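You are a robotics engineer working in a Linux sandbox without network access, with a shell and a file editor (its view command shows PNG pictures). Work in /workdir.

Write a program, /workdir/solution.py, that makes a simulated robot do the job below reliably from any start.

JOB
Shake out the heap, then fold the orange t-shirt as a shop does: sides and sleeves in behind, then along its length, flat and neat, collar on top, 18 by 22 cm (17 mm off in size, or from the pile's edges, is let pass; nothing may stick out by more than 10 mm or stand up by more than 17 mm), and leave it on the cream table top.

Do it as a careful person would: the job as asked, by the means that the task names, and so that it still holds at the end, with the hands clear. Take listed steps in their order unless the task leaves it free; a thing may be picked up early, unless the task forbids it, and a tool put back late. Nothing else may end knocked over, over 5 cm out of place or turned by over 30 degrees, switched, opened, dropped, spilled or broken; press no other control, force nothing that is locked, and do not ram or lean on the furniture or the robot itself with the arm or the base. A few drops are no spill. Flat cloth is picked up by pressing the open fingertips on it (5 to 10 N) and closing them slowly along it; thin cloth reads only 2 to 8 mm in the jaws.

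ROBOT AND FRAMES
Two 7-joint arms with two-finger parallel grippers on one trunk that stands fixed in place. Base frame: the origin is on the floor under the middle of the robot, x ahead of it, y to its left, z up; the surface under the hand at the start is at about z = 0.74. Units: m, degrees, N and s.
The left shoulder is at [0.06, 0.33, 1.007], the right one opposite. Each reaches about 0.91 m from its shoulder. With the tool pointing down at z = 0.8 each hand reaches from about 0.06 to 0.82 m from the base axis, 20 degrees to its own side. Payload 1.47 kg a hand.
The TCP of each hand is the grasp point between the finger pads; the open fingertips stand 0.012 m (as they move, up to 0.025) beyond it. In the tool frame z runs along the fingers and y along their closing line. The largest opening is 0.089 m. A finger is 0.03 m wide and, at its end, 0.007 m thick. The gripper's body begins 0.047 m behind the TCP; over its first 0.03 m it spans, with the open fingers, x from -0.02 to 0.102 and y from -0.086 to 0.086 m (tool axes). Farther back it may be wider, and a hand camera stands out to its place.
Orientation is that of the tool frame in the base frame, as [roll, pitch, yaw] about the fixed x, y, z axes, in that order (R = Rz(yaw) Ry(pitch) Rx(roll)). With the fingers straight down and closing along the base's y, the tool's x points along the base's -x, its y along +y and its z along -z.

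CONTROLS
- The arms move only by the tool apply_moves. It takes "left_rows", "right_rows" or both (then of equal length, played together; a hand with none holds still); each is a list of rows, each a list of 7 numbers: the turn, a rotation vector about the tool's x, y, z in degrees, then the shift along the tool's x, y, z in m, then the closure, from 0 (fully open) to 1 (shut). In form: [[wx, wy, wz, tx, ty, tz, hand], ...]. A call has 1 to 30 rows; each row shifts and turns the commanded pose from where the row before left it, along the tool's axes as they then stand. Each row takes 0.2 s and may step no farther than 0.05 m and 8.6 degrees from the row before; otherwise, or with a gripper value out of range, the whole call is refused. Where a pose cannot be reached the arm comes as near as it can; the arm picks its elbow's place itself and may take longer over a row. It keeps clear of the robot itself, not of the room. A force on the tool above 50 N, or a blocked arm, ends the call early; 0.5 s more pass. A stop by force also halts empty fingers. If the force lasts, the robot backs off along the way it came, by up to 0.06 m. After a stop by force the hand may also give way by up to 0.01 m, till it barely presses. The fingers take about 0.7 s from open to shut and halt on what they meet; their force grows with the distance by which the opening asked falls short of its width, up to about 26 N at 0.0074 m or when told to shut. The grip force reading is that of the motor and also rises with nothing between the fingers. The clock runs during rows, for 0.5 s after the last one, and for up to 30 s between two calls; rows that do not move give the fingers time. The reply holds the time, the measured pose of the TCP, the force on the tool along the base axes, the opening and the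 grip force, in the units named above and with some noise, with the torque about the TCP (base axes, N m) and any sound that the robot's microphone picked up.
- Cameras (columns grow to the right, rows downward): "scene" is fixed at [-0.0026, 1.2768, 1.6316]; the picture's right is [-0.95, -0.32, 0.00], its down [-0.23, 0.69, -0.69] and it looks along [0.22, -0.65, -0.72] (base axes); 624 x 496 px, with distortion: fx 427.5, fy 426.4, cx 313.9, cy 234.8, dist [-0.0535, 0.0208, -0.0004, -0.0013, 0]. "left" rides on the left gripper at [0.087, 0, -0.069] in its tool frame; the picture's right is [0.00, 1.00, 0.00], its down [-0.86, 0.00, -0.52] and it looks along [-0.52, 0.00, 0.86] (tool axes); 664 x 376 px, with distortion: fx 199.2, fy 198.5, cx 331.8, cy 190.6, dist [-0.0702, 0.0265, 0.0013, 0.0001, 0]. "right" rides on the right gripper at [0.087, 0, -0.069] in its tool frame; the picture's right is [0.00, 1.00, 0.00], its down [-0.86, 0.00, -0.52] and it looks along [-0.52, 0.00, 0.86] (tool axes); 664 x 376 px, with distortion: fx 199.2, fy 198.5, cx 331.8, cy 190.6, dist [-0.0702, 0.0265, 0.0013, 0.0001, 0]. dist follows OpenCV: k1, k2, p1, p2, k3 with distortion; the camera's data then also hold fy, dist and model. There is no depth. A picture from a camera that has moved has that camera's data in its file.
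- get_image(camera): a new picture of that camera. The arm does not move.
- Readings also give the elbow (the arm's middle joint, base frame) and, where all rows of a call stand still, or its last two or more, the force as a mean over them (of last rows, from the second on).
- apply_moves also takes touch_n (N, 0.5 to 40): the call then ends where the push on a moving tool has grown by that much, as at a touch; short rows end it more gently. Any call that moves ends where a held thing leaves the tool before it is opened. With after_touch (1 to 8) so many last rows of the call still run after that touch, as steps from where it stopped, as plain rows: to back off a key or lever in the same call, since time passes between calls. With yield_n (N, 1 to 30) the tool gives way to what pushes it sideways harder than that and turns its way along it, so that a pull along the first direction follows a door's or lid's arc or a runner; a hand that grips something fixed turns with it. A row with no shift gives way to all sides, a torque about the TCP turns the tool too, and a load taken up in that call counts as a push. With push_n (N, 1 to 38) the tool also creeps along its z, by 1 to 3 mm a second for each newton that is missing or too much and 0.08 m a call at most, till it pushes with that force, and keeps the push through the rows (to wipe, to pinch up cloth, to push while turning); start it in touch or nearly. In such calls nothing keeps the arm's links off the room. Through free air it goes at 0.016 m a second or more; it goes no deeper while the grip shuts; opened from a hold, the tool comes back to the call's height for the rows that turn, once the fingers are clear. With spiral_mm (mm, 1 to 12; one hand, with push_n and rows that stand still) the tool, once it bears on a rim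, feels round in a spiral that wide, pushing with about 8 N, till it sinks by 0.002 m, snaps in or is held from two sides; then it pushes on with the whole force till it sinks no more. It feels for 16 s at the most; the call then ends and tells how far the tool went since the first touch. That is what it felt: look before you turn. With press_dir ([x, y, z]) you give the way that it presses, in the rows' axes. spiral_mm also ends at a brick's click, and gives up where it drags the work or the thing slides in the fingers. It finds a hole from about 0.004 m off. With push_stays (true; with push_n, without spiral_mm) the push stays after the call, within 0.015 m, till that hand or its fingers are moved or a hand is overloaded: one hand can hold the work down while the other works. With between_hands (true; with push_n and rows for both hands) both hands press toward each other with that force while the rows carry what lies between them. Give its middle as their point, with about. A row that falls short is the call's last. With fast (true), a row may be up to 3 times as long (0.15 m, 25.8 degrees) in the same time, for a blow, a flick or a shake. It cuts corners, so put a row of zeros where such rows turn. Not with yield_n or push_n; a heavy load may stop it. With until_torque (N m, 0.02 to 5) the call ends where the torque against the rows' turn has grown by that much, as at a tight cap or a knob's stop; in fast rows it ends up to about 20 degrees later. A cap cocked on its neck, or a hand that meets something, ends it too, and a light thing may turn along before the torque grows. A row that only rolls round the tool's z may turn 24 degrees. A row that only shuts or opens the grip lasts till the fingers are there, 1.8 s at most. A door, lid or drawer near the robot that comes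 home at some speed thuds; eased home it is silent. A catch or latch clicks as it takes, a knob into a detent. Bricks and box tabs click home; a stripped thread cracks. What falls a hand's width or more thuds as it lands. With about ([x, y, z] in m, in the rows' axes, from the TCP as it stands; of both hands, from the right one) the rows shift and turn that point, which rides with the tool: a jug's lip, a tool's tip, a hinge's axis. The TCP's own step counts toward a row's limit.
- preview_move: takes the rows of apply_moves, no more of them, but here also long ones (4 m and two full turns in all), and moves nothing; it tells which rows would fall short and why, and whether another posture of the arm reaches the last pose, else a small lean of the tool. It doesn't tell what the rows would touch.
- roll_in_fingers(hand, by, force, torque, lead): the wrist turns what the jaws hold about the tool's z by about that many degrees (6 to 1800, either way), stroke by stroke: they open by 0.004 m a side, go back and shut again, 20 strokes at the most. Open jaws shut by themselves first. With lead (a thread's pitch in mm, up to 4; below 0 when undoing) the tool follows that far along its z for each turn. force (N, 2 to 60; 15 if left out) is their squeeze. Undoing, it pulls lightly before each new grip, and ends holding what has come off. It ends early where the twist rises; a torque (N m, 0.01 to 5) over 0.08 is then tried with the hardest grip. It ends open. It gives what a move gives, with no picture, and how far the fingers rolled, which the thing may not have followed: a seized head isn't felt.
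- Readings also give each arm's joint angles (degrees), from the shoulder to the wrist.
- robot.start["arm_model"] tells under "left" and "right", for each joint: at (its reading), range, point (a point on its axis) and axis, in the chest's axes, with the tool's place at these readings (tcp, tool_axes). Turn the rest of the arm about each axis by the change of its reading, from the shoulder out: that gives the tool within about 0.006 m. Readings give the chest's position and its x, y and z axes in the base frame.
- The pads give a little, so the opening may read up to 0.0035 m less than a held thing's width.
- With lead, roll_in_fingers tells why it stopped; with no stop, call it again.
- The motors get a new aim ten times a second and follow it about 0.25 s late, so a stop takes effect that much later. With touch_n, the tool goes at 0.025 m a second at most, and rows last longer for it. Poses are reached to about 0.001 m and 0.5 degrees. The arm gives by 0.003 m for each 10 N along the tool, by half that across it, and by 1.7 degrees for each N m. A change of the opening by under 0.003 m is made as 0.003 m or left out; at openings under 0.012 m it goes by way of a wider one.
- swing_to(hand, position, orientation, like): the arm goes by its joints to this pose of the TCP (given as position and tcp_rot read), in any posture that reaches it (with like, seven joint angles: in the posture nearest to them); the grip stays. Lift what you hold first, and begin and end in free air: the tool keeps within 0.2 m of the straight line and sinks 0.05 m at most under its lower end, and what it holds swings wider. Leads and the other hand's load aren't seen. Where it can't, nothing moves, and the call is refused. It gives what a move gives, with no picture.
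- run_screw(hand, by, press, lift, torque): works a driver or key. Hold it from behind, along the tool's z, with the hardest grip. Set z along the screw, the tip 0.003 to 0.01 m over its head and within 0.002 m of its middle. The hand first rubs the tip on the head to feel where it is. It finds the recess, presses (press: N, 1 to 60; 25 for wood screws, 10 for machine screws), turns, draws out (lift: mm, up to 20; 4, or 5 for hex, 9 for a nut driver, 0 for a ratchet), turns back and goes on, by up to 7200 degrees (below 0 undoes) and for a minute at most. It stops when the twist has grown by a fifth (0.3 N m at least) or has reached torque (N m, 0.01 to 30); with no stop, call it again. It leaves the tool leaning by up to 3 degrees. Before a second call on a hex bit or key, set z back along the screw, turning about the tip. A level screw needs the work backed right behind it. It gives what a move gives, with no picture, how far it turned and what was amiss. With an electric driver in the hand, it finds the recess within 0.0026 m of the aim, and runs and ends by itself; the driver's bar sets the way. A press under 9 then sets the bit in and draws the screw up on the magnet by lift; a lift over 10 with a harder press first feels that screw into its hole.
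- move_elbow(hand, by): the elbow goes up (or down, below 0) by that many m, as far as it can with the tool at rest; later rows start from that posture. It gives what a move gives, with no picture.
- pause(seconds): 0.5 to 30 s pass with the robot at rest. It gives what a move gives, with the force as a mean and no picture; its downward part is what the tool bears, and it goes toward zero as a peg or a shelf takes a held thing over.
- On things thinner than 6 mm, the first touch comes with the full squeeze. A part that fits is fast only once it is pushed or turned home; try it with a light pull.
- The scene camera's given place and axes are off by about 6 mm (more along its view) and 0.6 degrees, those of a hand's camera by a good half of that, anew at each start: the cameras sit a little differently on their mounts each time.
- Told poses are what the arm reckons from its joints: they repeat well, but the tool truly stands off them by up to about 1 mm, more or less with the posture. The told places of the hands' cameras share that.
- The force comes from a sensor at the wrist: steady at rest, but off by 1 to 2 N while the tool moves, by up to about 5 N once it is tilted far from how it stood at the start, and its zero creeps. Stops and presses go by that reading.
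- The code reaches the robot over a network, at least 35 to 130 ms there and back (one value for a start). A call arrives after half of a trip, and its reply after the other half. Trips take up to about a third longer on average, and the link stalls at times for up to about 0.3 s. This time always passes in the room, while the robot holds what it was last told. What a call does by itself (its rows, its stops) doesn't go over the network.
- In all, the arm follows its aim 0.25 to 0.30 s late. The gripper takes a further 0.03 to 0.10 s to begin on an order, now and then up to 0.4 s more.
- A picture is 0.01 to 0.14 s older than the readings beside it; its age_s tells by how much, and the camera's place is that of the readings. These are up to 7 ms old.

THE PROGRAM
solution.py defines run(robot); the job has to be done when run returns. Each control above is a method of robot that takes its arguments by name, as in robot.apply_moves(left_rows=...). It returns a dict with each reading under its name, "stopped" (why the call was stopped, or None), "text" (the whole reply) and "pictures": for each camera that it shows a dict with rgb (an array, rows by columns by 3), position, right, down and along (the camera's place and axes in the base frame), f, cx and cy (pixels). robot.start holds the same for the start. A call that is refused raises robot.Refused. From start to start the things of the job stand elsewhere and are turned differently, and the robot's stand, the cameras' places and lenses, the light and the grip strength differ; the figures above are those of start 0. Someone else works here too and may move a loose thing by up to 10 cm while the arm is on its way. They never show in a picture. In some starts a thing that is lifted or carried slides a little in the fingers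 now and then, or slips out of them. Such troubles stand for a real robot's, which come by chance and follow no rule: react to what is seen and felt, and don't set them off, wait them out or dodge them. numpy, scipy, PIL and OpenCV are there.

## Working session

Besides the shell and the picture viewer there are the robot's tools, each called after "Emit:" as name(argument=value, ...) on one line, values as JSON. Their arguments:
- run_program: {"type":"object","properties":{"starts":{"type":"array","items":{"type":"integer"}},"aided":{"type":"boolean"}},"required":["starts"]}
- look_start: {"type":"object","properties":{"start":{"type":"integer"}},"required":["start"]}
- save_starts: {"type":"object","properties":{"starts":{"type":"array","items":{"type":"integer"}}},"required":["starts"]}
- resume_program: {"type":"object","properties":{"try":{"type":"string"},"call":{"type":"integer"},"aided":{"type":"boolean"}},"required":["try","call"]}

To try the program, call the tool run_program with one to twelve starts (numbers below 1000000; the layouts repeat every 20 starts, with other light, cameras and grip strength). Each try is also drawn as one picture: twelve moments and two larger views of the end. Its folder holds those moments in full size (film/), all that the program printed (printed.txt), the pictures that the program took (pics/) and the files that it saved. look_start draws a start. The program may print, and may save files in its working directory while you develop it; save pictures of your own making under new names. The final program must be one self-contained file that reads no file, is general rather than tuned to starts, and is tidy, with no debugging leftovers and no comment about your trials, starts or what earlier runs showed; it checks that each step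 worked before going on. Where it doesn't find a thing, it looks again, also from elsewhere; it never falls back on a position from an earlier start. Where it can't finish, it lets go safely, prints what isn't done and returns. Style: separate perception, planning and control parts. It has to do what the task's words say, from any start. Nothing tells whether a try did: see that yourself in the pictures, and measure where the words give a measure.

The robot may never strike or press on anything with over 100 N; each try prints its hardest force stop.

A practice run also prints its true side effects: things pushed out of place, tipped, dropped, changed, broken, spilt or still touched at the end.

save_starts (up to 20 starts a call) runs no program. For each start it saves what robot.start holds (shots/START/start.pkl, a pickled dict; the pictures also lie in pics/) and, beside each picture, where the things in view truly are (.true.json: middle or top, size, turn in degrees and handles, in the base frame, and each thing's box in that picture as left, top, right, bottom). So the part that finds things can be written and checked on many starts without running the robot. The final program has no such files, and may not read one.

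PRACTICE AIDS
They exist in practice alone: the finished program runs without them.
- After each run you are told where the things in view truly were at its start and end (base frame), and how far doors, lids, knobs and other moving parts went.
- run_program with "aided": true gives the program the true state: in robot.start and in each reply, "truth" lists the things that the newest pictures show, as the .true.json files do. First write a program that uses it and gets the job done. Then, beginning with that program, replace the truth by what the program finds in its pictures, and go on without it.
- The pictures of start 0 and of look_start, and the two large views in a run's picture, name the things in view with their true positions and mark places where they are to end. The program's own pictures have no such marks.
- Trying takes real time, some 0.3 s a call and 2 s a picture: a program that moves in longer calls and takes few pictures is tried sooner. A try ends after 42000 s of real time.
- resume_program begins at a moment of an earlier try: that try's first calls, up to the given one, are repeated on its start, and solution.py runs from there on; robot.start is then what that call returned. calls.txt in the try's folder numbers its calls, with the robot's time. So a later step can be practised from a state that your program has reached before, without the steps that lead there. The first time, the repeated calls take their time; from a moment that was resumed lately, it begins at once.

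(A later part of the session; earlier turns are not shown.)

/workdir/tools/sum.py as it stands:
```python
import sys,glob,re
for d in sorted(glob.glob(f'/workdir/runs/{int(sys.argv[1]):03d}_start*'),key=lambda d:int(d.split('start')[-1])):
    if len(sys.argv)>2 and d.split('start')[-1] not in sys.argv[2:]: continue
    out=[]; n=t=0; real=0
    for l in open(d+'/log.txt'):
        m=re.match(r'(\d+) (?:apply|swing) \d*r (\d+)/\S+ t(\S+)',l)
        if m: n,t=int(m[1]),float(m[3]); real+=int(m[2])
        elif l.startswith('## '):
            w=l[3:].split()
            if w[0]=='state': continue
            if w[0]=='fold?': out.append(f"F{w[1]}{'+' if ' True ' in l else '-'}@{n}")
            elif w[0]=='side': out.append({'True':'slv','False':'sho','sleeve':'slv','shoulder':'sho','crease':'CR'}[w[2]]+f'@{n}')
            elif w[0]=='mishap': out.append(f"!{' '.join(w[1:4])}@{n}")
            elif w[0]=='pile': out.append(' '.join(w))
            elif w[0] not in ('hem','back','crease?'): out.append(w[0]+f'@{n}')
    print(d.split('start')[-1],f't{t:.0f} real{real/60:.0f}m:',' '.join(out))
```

Emit:
run_program(starts=[42,45,47,53,54,48,50,57,40,41,43,55], aided=true)

```text
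start 42: the program ran to its end; ended at 279 s after 159 calls; force stops 2, the hardest at 69 N; side effects: none; picture: runs/035_start42/film.png
truly, at the start (base frame, m): cream table top top [0.597, 0.378, 0.74], turned 90.0 degrees; orange t-shirt middle [0.584, 0.379, 0.772], its own corners (two of the hem, then the upper outer ends) [[0.663, 0.384, 0.741], [0.591, 0.375, 0.741], [0.534, 0.477, 0.741], [0.639, 0.302, 0.741]], the middle of its top edge [0.5, 0.401, 0.745], 20% lying open; laundry tub middle [0.77, 0.052, 0.775], turned -69.0 degrees; shallow tiffin tin middle [0.487, -0.322, 0.763], turned 90.0 degrees; shallow tiffin tin middle [0.632, -0.322, 0.763], turned 90.0 degrees
truly, at the end (base frame, m): cream table top top [0.597, 0.378, 0.74], turned 90.0 degrees; orange t-shirt middle [0.412, 0.337, 0.746], its own corners (two of the hem, then the upper outer ends) [[0.471, 0.089, 0.742], [0.316, 0.133, 0.747], [0.422, 0.459, 0.759], [0.624, 0.377, 0.75]], the middle of its top edge [0.434, 0.528, 0.743], 73% lying open; shallow tiffin tin middle [0.487, -0.322, 0.763], turned 90.0 degrees; shallow tiffin tin middle [0.487, -0.462, 0.763], turned 90.0 degrees
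Trying again: stopped in row 6 (left hand): the force on the tool passed its limit at 50 N (the readings are from after the stop); the commanded pose is now the measured one.
Trying again: stopped in row 6 (left hand): the force on the tool passed its limit at 69 N (the readings are from after the stop); the commanded pose is now the measured one.

start 45: the program ran to its end; ended at 268 s after 156 calls; force stops 0; side effects: child tee is still touched; picture: runs/035_start45/film.png
truly, at the start (base frame, m): cream table top top [0.597, 0.528, 0.74], turned 90.0 degrees; orange t-shirt middle [0.584, 0.529, 0.772], its own corners (two of the hem, then the upper outer ends) [[0.663, 0.533, 0.741], [0.591, 0.525, 0.741], [0.535, 0.627, 0.741], [0.639, 0.452, 0.741]], the middle of its top edge [0.5, 0.551, 0.745], 20% lying open; shallow tiffin tin middle [0.487, -0.172, 0.763], turned 90.0 degrees; shallow tiffin tin middle [0.632, -0.172, 0.763], turned 90.0 degrees; shallow tiffin tin middle [0.487, -0.312, 0.763], turned 90.0 degrees
truly, at the end (base frame, m): cream table top top [0.597, 0.528, 0.74], turned 90.0 degrees; orange t-shirt middle [0.381, 0.478, 0.757], its own corners (two of the hem, then the upper outer ends) [[0.396, 0.577, 0.763], [0.438, 0.431, 0.76], [0.366, 0.271, 0.747], [0.448, 0.592, 0.76]], the middle of its top edge [0.371, 0.504, 0.789], 34% lying open; red work board middle [0.504, 0.678, 0.46], turned -90.0 degrees; brass large collar middle [0.414, 0.818, 0.467], turned 90.0 degrees; shallow tiffin tin middle [0.487, -0.312, 0.763], turned 90.0 degrees; shallow tiffin tin middle [0.487, -0.172, 0.763], turned 90.0 degrees; tiffin lid middle [0.477, -0.452, 0.757], turned 90.0 degrees
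Trying again: the shirt's free end is not within reach.

start 47: the program ran to its end; ended at 268 s after 157 calls; force stops 0; side effects: child tee is still touched; picture: runs/035_start47/film.png
truly, at the start (base frame, m): cream table top top [0.597, 0.528, 0.74], turned 90.0 degrees; orange t-shirt middle [0.59, 0.547, 0.772], its own corners (two of the hem, then the upper outer ends) [[0.511, 0.543, 0.741], [0.583, 0.551, 0.741], [0.639, 0.449, 0.741], [0.535, 0.624, 0.741]], the middle of its top edge [0.674, 0.525, 0.745], 20% lying open; shallow tiffin tin middle [0.487, -0.172, 0.763], turned 90.0 degrees; shallow tiffin tin middle [0.632, -0.172, 0.763], turned 90.0 degrees; shallow tiffin tin middle [0.487, -0.312, 0.763], turned 90.0 degrees; deep tiffin tin middle [0.632, -0.312, 0.773], turned 90.0 degrees
truly, at the end (base frame, m): cream table top top [0.597, 0.528, 0.74], turned 90.0 degrees; orange t-shirt middle [0.404, 0.513, 0.758], its own corners (two of the hem, then the upper outer ends) [[0.423, 0.418, 0.742], [0.397, 0.511, 0.741], [0.351, 0.569, 0.759], [0.484, 0.341, 0.75]], the middle of its top edge [0.331, 0.48, 0.754], 33% lying open

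start 53: the program ran to its end; ended at 276 s after 157 calls; force stops 0; side effects: child tee is still touched; picture: runs/035_start53/film.png
truly, at the start (base frame, m): cream table top top [0.597, 0.378, 0.74], turned 90.0 degrees; orange t-shirt middle [0.59, 0.397, 0.772], its own corners (two of the hem, then the upper outer ends) [[0.511, 0.393, 0.741], [0.583, 0.401, 0.741], [0.639, 0.299, 0.741], [0.535, 0.474, 0.741]], the middle of its top edge [0.674, 0.375, 0.745], 20% lying open; shallow tiffin tin middle [0.487, -0.322, 0.763], turned 90.0 degrees; laundry tub middle [0.753, -0.017, 0.775], turned -103.0 degrees; shallow tiffin tin middle [0.632, -0.322, 0.763], turned 90.0 degrees
truly, at the end (base frame, m): cream table top top [0.597, 0.378, 0.74], turned 90.0 degrees; orange t-shirt middle [0.387, 0.515, 0.759], its own corners (two of the hem, then the upper outer ends) [[0.44, 0.484, 0.747], [0.394, 0.434, 0.744], [0.351, 0.357, 0.748], [0.439, 0.542, 0.759]], the middle of its top edge [0.416, 0.449, 0.742], 28% lying open; shallow tiffin tin middle [0.487, -0.322, 0.763], turned 90.0 degrees; shallow tiffin tin middle [0.487, -0.462, 0.763], turned 90.0 degrees

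start 54: the program ran to its end; ended at 263 s after 146 calls; force stops 0; side effects: child tee is still touched; picture: runs/035_start54/film.png
truly, at the start (base frame, m): cream table top top [0.597, 0.428, 0.74], turned 90.0 degrees; orange t-shirt middle [0.584, 0.429, 0.772], its own corners (two of the hem, then the upper outer ends) [[0.663, 0.434, 0.741], [0.591, 0.425, 0.741], [0.534, 0.527, 0.741], [0.639, 0.352, 0.741]], the middle of its top edge [0.5, 0.451, 0.745], 20% lying open; shallow tiffin tin middle [0.487, -0.272, 0.763], turned 90.0 degrees
truly, at the end (base frame, m): cream table top top [0.597, 0.428, 0.74], turned 90.0 degrees; orange t-shirt middle [0.413, 0.214, 1.015], its own corners (two of the hem, then the upper outer ends) [[0.398, 0.186, 0.796], [0.325, 0.187, 0.964], [0.422, 0.194, 1.27], [0.434, 0.249, 0.809]], the middle of its top edge [0.513, 0.195, 1.033], 11% lying open; shallow tiffin tin middle [0.487, -0.272, 0.763], turned 90.0 degrees; shallow tiffin tin middle [0.487, -0.412, 0.763], turned 90.0 degrees
Trying again: the shirt's free end is not within reach.

start 48: the program ran to its end; ended at 257 s after 130 calls; force stops 0; side effects: child tee is still touched; picture: runs/035_start48/film.png
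truly, at the start (base frame, m): cream table top top [0.597, 0.428, 0.74], turned 90.0 degrees; orange t-shirt middle [0.584, 0.429, 0.772], its own corners (two of the hem, then the upper outer ends) [[0.663, 0.433, 0.741], [0.591, 0.425, 0.741], [0.535, 0.527, 0.741], [0.639, 0.352, 0.741]], the middle of its top edge [0.5, 0.451, 0.745], 20% lying open; shallow tiffin tin middle [0.487, -0.272, 0.763], turned 90.0 degrees; shallow tiffin tin middle [0.632, -0.272, 0.763], turned 90.0 degrees
truly, at the end (base frame, m): cream table top top [0.597, 0.428, 0.74], turned 90.0 degrees; orange t-shirt middle [0.403, 0.399, 0.753], its own corners (two of the hem, then the upper outer ends) [[0.399, 0.177, 0.751], [0.4, 0.354, 0.748], [0.397, 0.641, 0.753], [0.405, 0.241, 0.755]], the middle of its top edge [0.513, 0.435, 0.742], 42% lying open; red work board middle [0.504, 0.578, 0.46], turned -90.0 degrees; shallow tiffin tin middle [0.487, -0.272, 0.763], turned 90.0 degrees; shallow tiffin tin middle [0.487, -0.412, 0.763], turned 90.0 degrees

start 50: the program ran to its end; ended at 281 s after 163 calls; force stops 0; side effects: child tee is still touched; picture: runs/035_start50/film.png
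truly, at the start (base frame, m): cream table top top [0.597, 0.428, 0.74], turned 90.0 degrees; orange t-shirt middle [0.584, 0.429, 0.772], its own corners (two of the hem, then the upper outer ends) [[0.663, 0.434, 0.741], [0.591, 0.425, 0.741], [0.534, 0.527, 0.741], [0.639, 0.352, 0.741]], the middle of its top edge [0.5, 0.451, 0.745], 20% lying open; shallow tiffin tin middle [0.487, -0.272, 0.763], turned 90.0 degrees; shallow tiffin tin middle [0.632, -0.272, 0.763], turned 90.0 degrees; laundry tub middle [0.817, 0.124, 0.775], turned -118.0 degrees
truly, at the end (base frame, m): orange t-shirt middle [0.375, 0.458, 0.754], its own corners (two of the hem, then the upper outer ends) [[0.363, 0.593, 0.764], [0.302, 0.421, 0.761], [0.388, 0.258, 0.741], [0.414, 0.643, 0.772]], the middle of its top edge [0.291, 0.445, 0.742], 39% lying open; laundry tub middle [0.817, 0.124, 0.775], turned -118.0 degrees
Trying again: the shirt's free end is not within reach.

start 57: the program ran to its end; ended at 272 s after 153 calls; force stops 0; side effects: child tee is still touched; picture: runs/035_start57/film.png
truly, at the start (base frame, m): cream table top top [0.597, 0.478, 0.74], turned 90.0 degrees; orange t-shirt middle [0.584, 0.479, 0.772], its own corners (two of the hem, then the upper outer ends) [[0.663, 0.483, 0.741], [0.591, 0.475, 0.741], [0.535, 0.577, 0.741], [0.639, 0.402, 0.741]], the middle of its top edge [0.5, 0.501, 0.745], 20% lying open; shallow tiffin tin middle [0.487, -0.222, 0.763], turned 90.0 degrees; shallow tiffin tin middle [0.632, -0.222, 0.763], turned 90.0 degrees
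truly, at the end (base frame, m): cream table top top [0.597, 0.478, 0.74], turned 90.0 degrees; orange t-shirt middle [0.344, 0.274, 0.751], its own corners (two of the hem, then the upper outer ends) [[0.455, 0.433, 0.742], [0.489, 0.193, 0.741], [0.259, 0.057, 0.741], [0.416, 0.385, 0.752]], the middle of its top edge [0.406, 0.216, 0.774], 52% lying open; shallow tiffin tin middle [0.487, -0.222, 0.763], turned 90.0 degrees; shallow tiffin tin middle [0.487, -0.362, 0.763], turned 90.0 degrees; laundry tub middle [0.872, 0.146, 0.775], turned -97.0 degrees; shallow tiffin tin middle [0.632, -0.222, 0.763], turned 90.0 degrees; tiffin lid middle [0.477, -0.502, 0.757], turned 90.0 degrees

start 40: the program ran to its end; ended at 265 s after 139 calls; force stops 0; side effects: child tee is still touched; picture: runs/035_start40/film.png
truly, at the start (base frame, m): cream table top top [0.597, 0.428, 0.74], turned 90.0 degrees; orange t-shirt middle [0.59, 0.447, 0.772], its own corners (two of the hem, then the upper outer ends) [[0.511, 0.443, 0.741], [0.583, 0.451, 0.741], [0.639, 0.349, 0.741], [0.535, 0.524, 0.741]], the middle of its top edge [0.674, 0.425, 0.745], 20% lying open; shallow tiffin tin middle [0.487, -0.272, 0.763], turned 90.0 degrees; shallow tiffin tin middle [0.632, -0.272, 0.763], turned 90.0 degrees
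truly, at the end (base frame, m): cream table top top [0.597, 0.428, 0.74], turned 90.0 degrees; orange t-shirt middle [0.411, 0.334, 0.749], its own corners (two of the hem, then the upper outer ends) [[0.476, 0.084, 0.742], [0.294, 0.124, 0.748], [0.403, 0.45, 0.746], [0.614, 0.369, 0.741]], the middle of its top edge [0.439, 0.533, 0.742], 68% lying open

start 41: the program ran to its end; ended at 261 s after 149 calls; force stops 0; side effects: child tee is still touched; picture: runs/035_start41/film.png
truly, at the start (base frame, m): cream table top top [0.597, 0.328, 0.74], turned 90.0 degrees; orange t-shirt middle [0.59, 0.347, 0.772], its own corners (two of the hem, then the upper outer ends) [[0.511, 0.343, 0.741], [0.583, 0.351, 0.741], [0.639, 0.249, 0.741], [0.535, 0.424, 0.741]], the middle of its top edge [0.674, 0.325, 0.745], 20% lying open; shallow tiffin tin middle [0.487, -0.372, 0.763], turned 90.0 degrees
truly, at the end (base frame, m): cream table top top [0.597, 0.328, 0.74], turned 90.0 degrees; orange t-shirt middle [0.39, 0.519, 0.76], its own corners (two of the hem, then the upper outer ends) [[0.349, 0.432, 0.742], [0.424, 0.426, 0.78], [0.435, 0.475, 0.777], [0.328, 0.487, 0.741]], the middle of its top edge [0.46, 0.474, 0.743], 24% lying open; shallow tiffin tin middle [0.487, -0.372, 0.763], turned 90.0 degrees; shallow tiffin tin middle [0.487, -0.512, 0.763], turned 90.0 degrees

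start 43: the program ran to its end; ended at 276 s after 163 calls; force stops 1, the hardest at 61 N; side effects: child tee is still touched; picture: runs/035_start43/film.png
truly, at the start (base frame, m): cream table top top [0.597, 0.428, 0.74], turned 90.0 degrees; orange t-shirt middle [0.59, 0.447, 0.772], its own corners (two of the hem, then the upper outer ends) [[0.511, 0.443, 0.741], [0.583, 0.451, 0.741], [0.639, 0.349, 0.741], [0.535, 0.524, 0.741]], the middle of its top edge [0.674, 0.425, 0.745], 20% lying open; shallow tiffin tin middle [0.487, -0.272, 0.763], turned 90.0 degrees; laundry tub middle [0.774, 0.055, 0.775], turned -95.0 degrees; shallow tiffin tin middle [0.632, -0.272, 0.763], turned 90.0 degrees
truly, at the end (base frame, m): cream table top top [0.597, 0.428, 0.74], turned 90.0 degrees; orange t-shirt middle [0.413, 0.391, 0.756], its own corners (two of the hem, then the upper outer ends) [[0.384, 0.2, 0.742], [0.518, 0.348, 0.742], [0.41, 0.633, 0.758], [0.369, 0.202, 0.752]], the middle of its top edge [0.379, 0.408, 0.783], 37% lying open; laundry tub middle [0.774, 0.055, 0.775], turned -95.0 degrees
Trying again: stopped in row 3 (right hand): the force on the tool passed its limit at 61 N (the readings are from after the stop); the commanded pose is now the measured one.

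start 55: the program ran to its end; ended at 268 s after 139 calls; force stops 0; side effects: child tee is still touched; picture: runs/035_start55/film.png
truly, at the start (base frame, m): cream table top top [0.597, 0.428, 0.74], turned 90.0 degrees; orange t-shirt middle [0.59, 0.447, 0.772], its own corners (two of the hem, then the upper outer ends) [[0.511, 0.443, 0.741], [0.583, 0.451, 0.741], [0.639, 0.349, 0.741], [0.535, 0.524, 0.741]], the middle of its top edge [0.674, 0.425, 0.745], 20% lying open; shallow tiffin tin middle [0.487, -0.272, 0.763], turned 90.0 degrees; shallow tiffin tin middle [0.632, -0.272, 0.763], turned 90.0 degrees
truly, at the end (base frame, m): cream table top top [0.597, 0.428, 0.74], turned 90.0 degrees; orange t-shirt middle [0.409, 0.328, 0.748], its own corners (two of the hem, then the upper outer ends) [[0.458, 0.083, 0.742], [0.304, 0.119, 0.751], [0.466, 0.432, 0.751], [0.615, 0.366, 0.741]], the middle of its top edge [0.435, 0.529, 0.743], 65% lying open
```

```bash
cd /workdir; sed -i "s/elif w\[0\] not in ('hem','back','crease?')/elif w[0] not in ('hem','back','crease?','tug')/" tools/sum.py; python3 tools/sum.py 35; grep -H -B3 -A1 "stopped in row" runs/035_start4[23]/log.txt | cut -c1-330
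```

```text
40 t265 real106m: shake@6 diagonal@35 sho@63 sho@80 sho@99 CR@116 F1-@130 CR@130
41 t261 real106m: shake@7 diagonal@36 sho@57 CR@74 F1+@88 F2+@104 F2+@115 pile 0.185 0.213 0.004 0.013 verdict@141 shake@141
42 t278 real104m: shake@9 sho@39 CR@56 F1-@72 CR@72 !stopped in row@79 F1-@89 CR@89 F1+@107 F2+@121 F2-@132 CR@132 !stopped in row@139 F1-@145 CR@145
43 t276 real104m: shake@6 sho@38 CR@60 F1+@78 F2+@92 F2+@101 pile 0.179 0.211 0.003 0.009 verdict@127 shake@127 !stopped in row@140 shake@152
45 t268 real105m: shake@5 sho@40 CR@59 F1+@73 F2+@91 F2+@102 pile 0.18 0.219 0.004 0.016 verdict@128 shake@128 !the shirt's free@137 shake@148
47 t268 real104m: shake@5 diagonal@34 sho@64 CR@81 F1+@99 F2+@113 F2+@122 pile 0.176 0.213 0.005 0.011 verdict@148 shake@148
48 t257 real104m: shake@7 sho@39 CR@56 F1+@72 F2+@86 shake@95 shake@122
50 t281 real104m: shake@7 sho@42 CR@59 F1+@75 F2+@89 F2+@98 pile 0.182 0.213 0.005 0.013 verdict@124 shake@124 !the shirt's free@133 shake@150
53 t276 real107m: shake@6 diagonal@37 sho@65 CR@82 F1+@100 F2+@114 F2+@123 pile 0.184 0.212 0.008 0.008 verdict@149 shake@149
54 t263 real106m: shake@10 sho@36 CR@53 F1+@69 F2+@83 F2+@92 pile 0.196 0.206 0.011 -0.006 verdict@118 shake@118 !the shirt's free@127 shake@140
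55 t268 real105m: shake@6 diagonal@35 shake@60 sho@92 sho@113 CR@130
57 t272 real104m: shake@5 sho@35 CR@57 F1+@71 F2+@87 F2+@98 pile 0.217 0.219 0.004 0.012 verdict@124 shake@124 shake@148
runs/035_start42/log.txt-76 pic left [[0.454, 0.086, 0.742], [0.306, 0.131, 0.747], [0.41, 0.433, 0.752], [0.53, 0.349, 0.741]] [0.43, 0.522, 0.742] 0.774 0.68
runs/035_start42/log.txt-77 pic right [[0.454, 0.086, 0.742], [0.306, 0.131, 0.747], [0.41, 0.433, 0.752], [0.53, 0.349, 0.741]] [0.43, 0.522, 0.742] 0.774 0.68
runs/035_start42/log.txt-78 apply 3r 68/2.5 t143.0 l[0.33,0.515,0.763] F0.1 w69.9 q[-57,0,22,158,0,22,43] e[0.1,0.36,1.3] r[0.251,0.168,0.763] F2.6 w69.9 q[38,35,34,112,-29,41,12] e[0.2,-0.18,1.22] 
runs/035_start42/log.txt:79 apply 8r 93/1.7 t144.7 l[0.35,0.513,0.767] F4.6 w7.0 q[-55,2,23,155,-2,23,46] e[0.11,0.36,1.3] r[0.272,0.166,0.768] F5.5 w7.8 q[36,35,33,111,-28,42,9] e[0.21,-0.19,1.22] stopped in row 6 (left hand): the force on the tool passed its limit at 50 N (the readings stops so far: 1, the hardest at 50 N
runs/035_start42/log.txt:## mishap stopped in row 6 (left hand): the force on the tool passed its limit at 50 N (the readings are from after the stop); the commanded pose is now the measured one
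runs/035_start42/log.txt-80 apply 8r 224/3.7 t148.4 r[0.272,0.165,0.913] F-0.1 w50.0 q[30,20,41,106,-16,59,1] e[0.16,-0.23,1.27]  stops so far: 1, the hardest at 50 N
--
runs/035_start42/log.txt-136 pic left [[0.348, -0.122, 0.76], [0.297, -0.103, 0.746], [0.383, 0.209, 0.752], [0.318, 0.203, 0.751]] [0.394, 0.291, 0.742] 0.78 0.47
runs/035_start42/log.txt-137 pic right [[0.348, -0.122, 0.76], [0.297, -0.103, 0.746], [0.383, 0.209, 0.752], [0.318, 0.203, 0.751]] [0.394, 0.291, 0.742] 0.78 0.47
runs/035_start42/log.txt-138 apply 3r 17/1.6 t239.6 l[0.283,0.281,0.763] F0.3 w69.9 q[-1,-19,19,177,17,22,80] e[0.01,0.31,1.3] r[0.238,-0.073,0.764] F1.5 w70.7 q[37,-3,19,162,2,21,-25] e[0.08,-0.29,1.3]  stops so far: 1, the hardest at 50 N
runs/035_start42/log.txt:139 apply 8r 83/1.7 t241.3 l[0.304,0.275,0.767] F7.5 w11.8 q[-3,-16,20,173,14,22,81] e[0.03,0.31,1.3] r[0.257,-0.074,0.769] F4.7 w6.3 q[36,-2,17,160,1,22,-27] e[0.08,-0.3,1.3] stopped in row 6 (left hand): the force on the tool passed its limit at 69 N (the readings stops so far: 2, the hardest at 69 N
runs/035_start42/log.txt:## mishap stopped in row 6 (left hand): the force on the tool passed its limit at 69 N (the readings are from after the stop); the commanded pose is now the measured one
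runs/035_start42/log.txt-140 apply 8r 175/3.5 t244.8 r[0.257,-0.075,0.911] F0.0 w50.0 q[38,-27,14,151,8,54,-34] e[-0.02,-0.37,1.29]  stops so far: 2, the hardest at 69 N
--
runs/035_start43/log.txt-137 pic right [[0.416, 0.461, 0.748], [0.329, 0.416, 0.742], [0.356, 0.34, 0.741], [0.415, 0.504, 0.762]] [0.466, 0.451, 0.743] 0.796 0.35
runs/035_start43/log.txt-138 apply 2r 52/1.4 t230.5 r[0.348,0.337,0.891] F2.2 w50.2 q[50,58,36,50,-33,71,89] e[0.21,-0.1,1.12] 
runs/035_start43/log.txt-139 pic right [[0.416, 0.461, 0.748], [0.329, 0.416, 0.742], [0.356, 0.34, 0.741], [0.415, 0.504, 0.762]] [0.466, 0.451, 0.744] 0.796 0.35
runs/035_start43/log.txt:140 apply 3r 69/1.7 t232.2 r[0.342,0.335,0.766] F1.3 w50.2 q[51,68,33,53,-34,62,89] e[0.22,-0.09,1.08] stopped in row 3 (right hand): the force on the tool passed its limit at 61 N (the reading stops so far: 1, the hardest at 61 N
runs/035_start43/log.txt:## mishap stopped in row 3 (right hand): the force on the tool passed its limit at 61 N (the readings are from after the stop); the commanded pose is now the measured one
runs/035_start43/log.txt-141 apply 4r 89/2.2 t234.4 r[0.34,0.334,0.912] F0.2 w50.2 q[51,55,35,52,-29,72,88] e[0.2,-0.11,1.14]  stops so far: 1, the hardest at 61 N
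```

```bash
cd /workdir && ls && wc -l src/*.py dev/*.py && cat dev/main.py && cat tools/build.sh && ls runs | tail -30
```

```text
__pycache__
dev
pics
runs
shots
solution.py
src
start0
tmp
tools
   135 src/1_geometry.py
   229 src/2_perception.py
   329 src/3_planning.py
   400 src/4_control.py
   128 src/5_job.py
   133 dev/act.py
   115 dev/act_v1.py
   187 dev/base.py
   189 dev/base_v1.py
    30 dev/exp10.py
    21 dev/exp11.py
    58 dev/exp2.py
    35 dev/exp3.py
    97 dev/exp4.py
    26 dev/exp5.py
    29 dev/exp6.py
    39 dev/exp7.py
    36 dev/exp8.py
    15 dev/exp9.py
    68 dev/fit.py
    91 dev/lib0.py
    14 dev/main.py
    30 dev/replay.py
    75 dev/see.py
    75 dev/see_v1.py
    58 dev/spy.py
  2642 total


job_run = run
def run(robot):
    k = start_number()
    P.update(VARIANTS.get(k, {}))
    spy = Spy(robot, LIMIT); spy.say('variant', P)
    try: job_run(spy)
    except TimeoutError: spy.say('timeout')
    else: spy.get_image(camera='scene')
LIMIT = 105*60
TILT, WIDE, SLANT = dict(tilt=(0, 4)), dict(gape=(0.05, 0.06), rbite=0.045), dict(slant=5, smooth=0.012)
VARIANTS = {k: dict(redo=1, **(TILT, WIDE)[n % 2], **({}, SLANT)[n // 2 % 2]) for n, k in enumerate([42, 45, 47, 53, 54, 48, 50, 57, 40, 41, 43, 55])}
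VARIANTS[2] = dict(**TILT, **SLANT)
#!/bin/bash
cd /workdir; cat "$@" > solution.py; echo "BUILT = $(date +%s)" >> solution.py; python3 -m py_compile solution.py && echo built
032_start3
032_start4
032_start5
032_start7
032_start8
033_start0
034_start22
034_start24
034_start25
034_start27
034_start28
034_start29
034_start30
034_start32
034_start33
034_start34
034_start36
034_start37
035_start40
035_start41
035_start42
035_start43
035_start45
035_start47
035_start48
035_start50
035_start53
035_start54
035_start55
035_start57
```

```bash
cd /workdir && cat src/5_job.py
```

```text
# ---------------------------------------------------------------------------------------------
# The job
# ---------------------------------------------------------------------------------------------

TIME_ALLOWED, TIME_TO_REDO = 900, 240
LOOKOUTS = [(0.44, 0.28), (0.50, 0.65), (0.50, 0.0)]


class Job:
    """Looks at the shirt, takes the step that its state calls for, and looks again."""

    def __init__(self, arms):
        self.arms = arms
        overview = View([arms.picture("scene")])
        self.centre = overview.centre if overview.found else LOOKOUTS[0]
        self.angle, self.folds = None, ()
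        self.shakes = self.lays = self.creases = self.relays = self.misses = 0

    def expect(self, frame, *folds):
        """Notes the frame in which a step should leave the shirt, and how many folds it may have then."""
        self.centre = frame.place([SHAPES[folds[0]][:, 0].max() / 2, 0]) if frame else LOOKOUTS[0]
        self.angle, self.folds = frame and frame.angle, folds

    def find(self):
        folds = max(self.folds, default=0)
        view = View(survey(self.arms, self.centre, (0.5, 0.48, 0.43, 0.32)[folds]), (0.003, 0.004, 0.005, 0.018)[folds])
        for lookout in LOOKOUTS:
            if view.whole:
                break
            view = View(survey(self.arms, view.centre if view.found else lookout, 0.54))
        if not view.found:
            raise Mishap("the shirt is not in sight")
        self.centre = view.centre
        return view

    def lay(self, view, plan):
        NOTE("side lay", plan.kind, plan.goal, plan.laying.drag)
        self.expect(plan.goal, plan.folds)
        lay_by_side(self.arms, view, plan)
        self.shakes, self.lays, self.creases = 0, self.lays + (plan.folds == 0), self.creases + plan.folds

    def fold_on(self, view):
        """Makes the next fold if the shirt lies ready for it, or lays it anew by its first crease.
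        Returns whether it did either."""
        slack = min(1 + 0.12 * max(self.creases - 1, 0), 1.6)
        frames = {folds: fit_shape(view, SHAPES[folds], self.angle)[0] for folds in self.folds if folds in (1, 2)}
        if view.shows_print or not frames:
            return False
        for folds, frame in frames.items():
            NOTE("fold?", folds, frame, slack, lies_as(view, frame, folds, slack), MISSES(view, frame, folds))
            if not lies_as(view, frame, folds, slack):
                continue
            if folds == 2:
                self.folds, self.relays = (2,), 0
                if can_fold_length(frame):
                    self.expect(frame, 3, 2)
                    self.expect(fold_length(self.arms, view, frame), 3)
                else:
                    slide(self.arms, frame, LENGTH_FOLD_PLACE, at=0.075)
                    self.expect(LENGTH_FOLD_PLACE, 2)
                return True
            plan = plan_side_fold(view, frame)
            if plan:
                self.expect(frame, 2, 1)
                fold_side(self.arms, view, plan)
                return True
        plan = self.relays < P["relays"] and plan_lay_by_crease(view, frames[self.folds[0]], folded=True)
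        if plan:
            self.lay(view, plan)
        self.relays = self.relays + 1 if plan else 0
        return bool(plan)

    def lay_out(self, view):
        """Brings the shirt a step nearer to lying open, or from there to its first fold."""
        frames = [fit_shape(view, PATTERN, angle)[0] for angle in dict.fromkeys([self.angle, None]) if view.area > 0.055]
        for frame in frames if self.lays < 7 and self.misses < 3 else ():
            plan = plan_side_lay(view, frame)
            if plan:
                return self.lay(view, plan)
            diagonal = plan_diagonal(view, frame)
            if diagonal:
                NOTE("diagonal", frame)
                self.expect(None)
                pinch(self.arms, diagonal, view)
                spread(self.arms)
                self.lays += 1
                return
        NOTE("shake out", frames, view.area, self.misses)
        self.angle, self.folds = None, ()
        shake_out(self.arms, view, plan_first_grip(view, frames[-1] if frames else None, self.arms.held_at.values(), self.misses + self.shakes))
        self.expect(None)
        self.shakes, self.lays = self.shakes + 1, 0

    def work(self):
        """Works until the shirt is folded or the time is up. Returns what is still amiss, if anything."""
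        amiss, doubted = "the shirt has not been found", False
        while self.arms.elapsed < TIME_ALLOWED and self.misses < 10:
            try:
                view = self.find()
                view.confirmed, doubted = doubted, False
                amiss = flaw_of_pile(view) if 3 in self.folds else "the shirt is not folded"
                if 3 in self.folds: amiss = STEREO(self.arms, view, amiss)
                NOTE("state", self.folds, round(view.area, 4), view.shows_print, amiss)
                if not amiss or (self.folds == (3,) and self.arms.elapsed > TIME_ALLOWED - TIME_TO_REDO):
                    break
                if not self.fold_on(view):
                    self.lay_out(view)
                self.misses = 0
            except Moved:
                NOTE("moved")
                doubted = True
            except Mishap as mishap:
                print(f"Trying again: {mishap}.")
                NOTE("mishap", mishap)
                self.misses += 1
                let_go(self.arms)
        return amiss


def run(robot):
    arms = Arms(robot)
    try:
        amiss = Job(arms).work()
        for hand in HANDS:
            park(arms, hand)
    except Mishap as mishap:
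        amiss = f"the arms could not be cleared, as {mishap}"
    print(f"Not done: {amiss}." if amiss else "The shirt is folded and lies on the table.")
```

```bash
cd /workdir && cat src/1_geometry.py src/2_perception.py
```

```text
"""Shakes out a heaped t-shirt, lays it flat on its face and folds it as a shop does.

The parts, in order: geometry, perception, planning, control, and the job that joins them.
Lengths are in metres, angles in degrees, heights above the table top.
"""
from contextlib import suppress
from dataclasses import dataclass, replace

import cv2
import numpy as np
from scipy import ndimage, optimize
from scipy.spatial.transform import Rotation

# ---------------------------------------------------------------------------------------------
# Geometry
# ---------------------------------------------------------------------------------------------

HANDS = ("left", "right")
BASE = {"left": np.array([0.06, 0.33, 1.007]), "right": np.array([0.06, -0.33, 1.007])}
TABLE_Z = 0.74
OPEN = 0.089
FINGERTIP = 0.0243

# Points on the flat shirt's outline, as (along from the hem, across from the middle line).
HEM, ARMPIT, CUFF, SLEEVE, SHOULDER, NECK, NAPE = HALF = np.array(
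    [(0.0, 0.160), (0.262, 0.160), (0.246, 0.205), (0.328, 0.249), (0.394, 0.136), (0.433, 0.053), (0.421, 0.028)])
PRINT = np.array([0.283, 0.0])
PILE_LENGTH, PILE_WIDTH = 0.22, 0.18
FOLDED_HALF = np.array([(0.0, PILE_WIDTH / 2), (0.415, PILE_WIDTH / 2), NECK, NAPE])

# The outline after no, one, two and three folds.
SHAPES = [np.vstack([far * [1, -1], near[::-1]]) for far, near in
          ((HALF, HALF), (HALF, FOLDED_HALF), (FOLDED_HALF, FOLDED_HALF))]
SHAPES.append(np.array([(0, -1), (1, -1), (1, 1), (0, 1)]) * [PILE_LENGTH, PILE_WIDTH / 2])
PATTERN = SHAPES[0]


class Mishap(Exception):
    """A step did not go as planned."""


def unit(degrees):
    return np.array([np.cos(np.radians(degrees)), np.sin(np.radians(degrees))])


def heading(v):
    return float(np.degrees(np.arctan2(v[1], v[0])))


def length(v):
    return float(np.linalg.norm(v))


def direction(v):
    return np.asarray(v, float) / max(length(v), 1e-9)


def nearest_turn(angle, to, period=360):
    """The angle, changed by whole periods so that it comes nearest to another."""
    return to + (angle - to + period / 2) % period - period / 2


def resampled(points, spacing, closed=True):
    points = np.vstack([points, points[:1]]) if closed else np.asarray(points)
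    run = np.r_[0, np.cumsum(np.linalg.norm(np.diff(points, axis=0), axis=1))]
    marks = np.linspace(0, run[-1], max(int(run[-1] / spacing), 8), endpoint=not closed)
    return np.column_stack([np.interp(marks, run, points[:, k]) for k in (0, 1)])


@dataclass(frozen=True)
class Frame:
    """Where the shirt lies: the middle of its hem, and the heading from there to the collar."""
    origin: np.ndarray
    angle: float

    @property
    def axes(self):
        return np.array([unit(self.angle), unit(self.angle + 90)])

    def place(self, points):
        return self.origin + np.asarray(points) @ self.axes

    def local(self, points):
        return (np.asarray(points) - self.origin) @ self.axes.T


@dataclass(frozen=True)
class Pose:
    """A hand's aim: the place and height of its shut fingertips, the heading of its camera's side, the way
    in which the fingers point off the vertical (a level vector as long as the angle), and its opening."""
    xy: np.ndarray
    z: float
    facing: float
    lean: np.ndarray
    width: float

    @property
    def rotation(self):
        tilt = Rotation.from_rotvec([self.lean[1], -self.lean[0], 0], degrees=True)
        return tilt * Rotation.from_euler("xz", [180, self.facing], degrees=True)

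    @property
    def position(self):
        return np.array([*self.xy, TABLE_Z + self.z]) - self.rotation.apply([0, 0, FINGERTIP])

    def toward(self, other, t):
        return Pose(*(np.add(np.multiply(a, 1 - t), np.multiply(b, t))
                      for a, b in zip(vars(self).values(), vars(other).values())))


def fingertip_rise(width):
    """How much higher the fingertips stand at this opening than when shut."""
    return FINGERTIP + 0.030 - np.sqrt(0.055 ** 2 - (width / 2 - 0.009) ** 2)


def bearing(hand, xy):
    return heading(np.asarray(xy) - BASE[hand][:2])


def radius(hand, xy):
    return length(np.asarray(xy) - BASE[hand][:2])


def in_reach(hand, pose):
    along = pose.rotation.apply([0, 0, 1])
    wrist = pose.position - 0.247 * along - BASE[hand]
    return np.hypot(wrist @ along, length(np.cross(wrist, along)) - 0.076) < 0.628


def leaned_to_reach(hand, pose):
    outward = unit(bearing(hand, pose.xy))
    leaned = (replace(pose, lean=pose.lean + extra * outward) for extra in np.arange(0, 90, 1.5))
    return next((trial for trial in leaned if in_reach(hand, trial)), pose)


# ---------------------------------------------------------------------------------------------
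# Perception
# ---------------------------------------------------------------------------------------------

CELL = 0.002
CORNER = np.array([0.14, -0.3])
CELLS = (420, 720)
GRID = CORNER + CELL * np.moveaxis(np.indices(CELLS), 0, -1)


def sample(field, xy):
    return ndimage.map_coordinates(field, np.moveaxis((np.asarray(xy) - CORNER) / CELL, -1, 0),
                                   order=1, mode="nearest")


def project(picture, xy, height):
    """Pixel columns and rows of points at a height over the table; -1 for those far outside the view."""
    axes = np.array([picture[k] for k in ("right", "down", "along")], np.float32)
    points = np.dstack([xy, np.full(xy.shape[:2], TABLE_Z + height)]) - picture["position"]
    x, y, depth = np.moveaxis(points.astype(np.float32) @ axes.T, -1, 0)
    x, y = (np.clip(c / np.maximum(depth, 1e-3), -3, 3) for c in (x, y))
    k1, k2, p1, p2, k3 = picture.get("dist", np.zeros(5))
    r2 = x * x + y * y
    radial = 1 + r2 * (k1 + r2 * (k2 + r2 * k3))
    u = picture["cx"] + picture["f"] * (x * radial + 2 * p1 * x * y + p2 * (r2 + 2 * x * x))
    v = picture["cy"] + picture.get("fy", picture["f"]) * (y * radial + p1 * (r2 + 2 * y * y) + 2 * p2 * x * y)
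    ahead = (depth > 0.02) & (r2 < 6)
    return np.where(ahead, u, -1).astype(np.float32), np.where(ahead, v, -1).astype(np.float32)


def from_above(picture, height):
    """The picture laid onto the grid, and which cells its camera sees past the fingers."""
    rgb = np.asarray(picture["rgb"], np.float32)
    u, v = project(picture, GRID, height)
    seen = (u > 1) & (v > 1) & (u < rgb.shape[1] - 2) & (v < rgb.shape[0] - 2)
    if "opening" in picture:
        side, low = np.abs(u - picture["cx"]) / picture["f"], (v - picture["cy"]) / picture["f"]
        between, beside = 4.2 * picture["opening"] - 0.09, 5.3 * picture["opening"] + 0.25
        seen &= (low < 0.08) | ((side < between) & (low < 0.55)) | ((side > beside) & (low < 0.36))
    return cv2.remap(rgb, u, v, cv2.INTER_LINEAR), seen


def largest(mask):
    labels, count = ndimage.label(mask)
    return labels == 1 + np.argmax(np.bincount(labels.ravel())[1:]) if count else mask


def signed_distance(mask):
    """Distance from the mask's outline, below zero inside."""
    if not mask.any():
        return np.ones(CELLS)
    return CELL * np.where(mask, 0.5 - ndimage.distance_transform_edt(mask),
                           ndimage.distance_transform_edt(~mask) - 0.5)


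class View:
    """What some pictures show of the table, as maps on the grid."""

    def __init__(self, pictures, height=0.003):
        shares, votes = np.zeros((3, *CELLS)), np.zeros(CELLS)
        for picture in pictures:
            rgb, seen = from_above(picture, height)
            red, green, blue = np.moveaxis(rgb, -1, 0)
            light = np.percentile(red[seen], 75) if seen.any() else 1.0
            orange = (red - green > 0.17 * (red + green + 10)) & (red > 0.3 * light)
            weight = np.minimum(ndimage.distance_transform_edt(seen), 10)
            for share, kind in zip(shares, (orange, red < 0.45 * light, blue > 1.25 * red + 10)):
                share += weight * ndimage.gaussian_filter(1.0 * kind, 1.5)
            votes += weight
        self.orange, dark, blue = (ndimage.binary_opening(share > votes / 2) for share in shares)
        self.pictures, self.seen, self.confirmed = pictures, votes > 0, False
        self.cloth = ndimage.binary_fill_holes(largest(self.orange))
        self.area = self.cloth.sum() * CELL ** 2
        self.distance = signed_distance(self.cloth)
        self.to_tub = signed_distance(blue)
        self.to_border = signed_distance((dark | blue) & (self.distance > 0.006))

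    @property
    def found(self):
        return self.area > 0.008

    @property
    def whole(self):
        return self.found and self.seen[ndimage.binary_dilation(self.cloth, iterations=2)].all()

    @property
    def centre(self):
        return GRID[self.cloth].mean(0)

    @property
    def outline(self):
        contours = cv2.findContours(self.cloth.astype(np.uint8), cv2.RETR_EXTERNAL, cv2.CHAIN_APPROX_NONE)[0]
        return CORNER + CELL * max(contours, key=len)[:, 0, ::-1]

    @property
    def shows_print(self):
        """Whether the pale print on the shirt's front is in sight."""
        return (self.cloth & ~self.orange).sum() * CELL ** 2 > 0.0003

    def tips(self, reach=0.05):
        """Points where the outline sticks out, the most slender first, each with the way into the cloth."""
        rim, cells = self.outline, GRID[self.cloth][::3]
        near = np.linalg.norm(rim[:, None] - cells, axis=2) < reach
        cover = ndimage.gaussian_filter1d(near.sum(1) * 3 * CELL ** 2 / (np.pi * reach ** 2), 2, mode="wrap")
        peaks = np.flatnonzero((cover == ndimage.minimum_filter1d(cover, 25, mode="wrap")) & (cover < 0.47))
        return [(rim[k], direction(cells[near[k]].mean(0) - rim[k])) for k in peaks[np.argsort(cover[peaks])]]

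    def corner(self, near, outward, reach=0.04):
        """The point of the cloth around a place that lies farthest in a direction."""
        rim = self.outline
        gaps = np.linalg.norm(rim - near, axis=1)
        rim = rim[gaps <= max(reach, gaps.min())]
        return rim[np.argmax(rim @ outward)]

    def edge(self, near, outward, reach=0.04):
        """Where a line through a place leaves the cloth."""
        line = near + np.outer(np.arange(-reach, reach, 0.0005), outward)
        inside = np.flatnonzero(sample(self.distance, line) < 0)
        return line[inside[-1]] if len(inside) else np.asarray(near)

    def offset(self, frame, line, outward):
        """How far the cloth's edge lies out beyond a line on the shirt, where that edge is in sight."""
        way, places = np.array(outward) @ frame.axes, frame.place(resampled(line, 0.01, closed=False))
        edges = np.array([self.edge(place, way) for place in places])
        seen = sample(1.0 * self.seen, edges + 0.006 * way) > 0.99
        return float(np.median((edges - places)[seen] @ way)) if seen.sum() > 2 else 0.0

    def miss(self, frame, points):
        """How far a line through these points of the shirt keeps from the cloth's outline, at the worst."""
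        return float(np.abs(sample(self.distance, frame.place(resampled(points, 0.005, closed=False)))).max())

    def excess(self, frame, shape):
        """How far the cloth's outline keeps from a shape's, at the worst."""
        model = frame.place(resampled(shape, 0.003))
        return float(np.linalg.norm(self.outline[::2, None] - model, axis=2).min(1).max())

    def agrees_with(self, other, around, reach=0.04):
        """Whether both views show the cloth alike around a place."""
        disc = (np.linalg.norm(GRID - around, axis=2) < reach) & self.seen & other.seen
        return (self.orange != other.orange)[disc].sum() * CELL ** 2 < 0.2 * np.pi * reach ** 2


def refit(view, points, frame):
    """The frame near a given one that puts these points of the shirt on the cloth's outline."""
    fit = optimize.least_squares(lambda p: sample(view.distance, Frame(p[:2], np.degrees(p[2])).place(points)),
                                 [*frame.origin, np.radians(frame.angle)], loss="arctan", f_scale=0.008, max_nfev=30).x
    return Frame(fit[:2], float(np.degrees(fit[2])))


def fit_shape(view, shape, near_angle=None):
    """The frame in which the most of a shape's outline runs along the cloth's, and the share that does."""
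    points = resampled(shape, 0.01)
    model, rim = points @ [1, 1j], resampled(view.outline, 0.01) @ [1, 1j]

    def chord(z, span):
        return np.exp(1j * np.angle(np.roll(z, -span) - np.roll(z, span)))

    def misses(turn, shift, offset=0):
        z = np.multiply.outer(turn, model + offset) + np.asarray(shift)[..., None]
        return sample(view.distance, np.stack([z.real, z.imag], -1))

    def share(turn, shift, slack):
        miss = misses(turn, shift)
        cloth_inside = np.clip((miss - misses(turn, shift, 0.008j * chord(model, 1))) / 0.008, 0, 1)
        return (cloth_inside * np.exp(-(miss / slack) ** 2) - 0.5 * np.clip(-miss / 0.03 - 0.3, 0, 1)).mean(-1)

    turns = chord(rim, 4)[:, None] / chord(model, 4)[::3]
    turns, shifts = turns.ravel(), (rim[:, None] - turns * model[::3]).ravel()
    shares = share(turns, shifts, 0.012)
    if near_angle is not None:
        shares[np.cos(np.angle(turns) - np.radians(near_angle)) < 0.8] = -1
    frames = [refit(view, points, Frame(np.array([shifts[k].real, shifts[k].imag]), np.angle(turns[k], deg=True)))
              for k in np.argsort(-shares)[:20]]
    shares = [share(unit(f.angle) @ [1, 1j], f.origin @ [1, 1j], 0.008) for f in frames]
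    return frames[int(np.argmax(shares))], float(max(shares))


def fit_part(view, line, frame):
    """The frame near a given one that fits one part of the outline best, and by how much that part misses."""
    points = resampled(line, 0.008, closed=False)
    middle = points.mean(0)

    def moved(along, across, turn):
        turned = Frame(frame.place(middle + [along, across]), frame.angle + turn)
        return Frame(turned.place(-middle), turned.angle)

    def mean_miss(trial):
        return np.abs(sample(view.distance, trial.place(points))).mean()

    trials = sorted((moved(*step) for step in np.mgrid[-0.06:0.061:0.015, -0.03:0.031:0.015, -12:13:6].reshape(3, -1).T),
                    key=mean_miss)
    best = min((refit(view, points, trial) for trial in (frame, *trials[:4])), key=mean_miss)
    return best, view.miss(best, line)


def fit_neck(view, frame):
    """The frame that fits the collar's far point, between the neckline and the shoulder, and by how much
    it misses. The neckline may lie gathered."""
    point, rim, fits = NECK * [1, -1], view.outline, []
    gaps = np.linalg.norm(rim - frame.place(point), axis=1)
    rim = rim[gaps <= max(0.09, gaps.min())]
    for gathered in (0, 0.015, 0.03):
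        line = np.array([NECK - [0, gathered], NAPE - [0, gathered], NAPE * [1, -1], point,
                         (0.3 * NECK + 0.7 * SHOULDER) * [1, -1]])
        for angle in frame.angle + np.arange(-21, 22, 3):
            around = Frame(np.zeros(2), angle)
            misses = sample(view.distance, rim[:, None] + around.place(resampled(line, 0.005, closed=False) - point))
            best = np.argmin((misses ** 2).mean(1))
            fits.append(((misses[best] ** 2).mean(), Frame(rim[best] - around.place(point), angle), np.abs(misses[best]).max()))
    return min(fits, key=lambda fit: fit[0])[1:]


def measure_pile(view):
    """The folded shirt's width and length, how far anything sticks out beyond its four edges,
    and, by the place of the print, how far the collar lies short of its edge."""
    rim = view.outline
    centre, _, angle = cv2.minAreaRect(rim.astype(np.float32))
    frame = Frame(np.array(centre), angle)
    reaches = []
    for outward in (*frame.axes, *-frame.axes):
        places = frame.origin + np.outer(np.linspace(-0.07, 0.07, 15), [-outward[1], outward[0]])
        edge = [(view.edge(place, outward, 0.25) - place) @ outward for place in places]
        reaches.append((((rim - frame.origin) @ outward).max(), np.percentile(edge, 70)))
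    farthest, usual = np.transpose(reaches)
    middle = frame.local(GRID[view.cloth & ~view.orange].mean(0))
    short = (farthest - np.r_[middle, -middle]).max() - (NECK[0] - PRINT[0])
    return *sorted(farthest[:2] + farthest[2:]), (farthest - usual).max(), short
```

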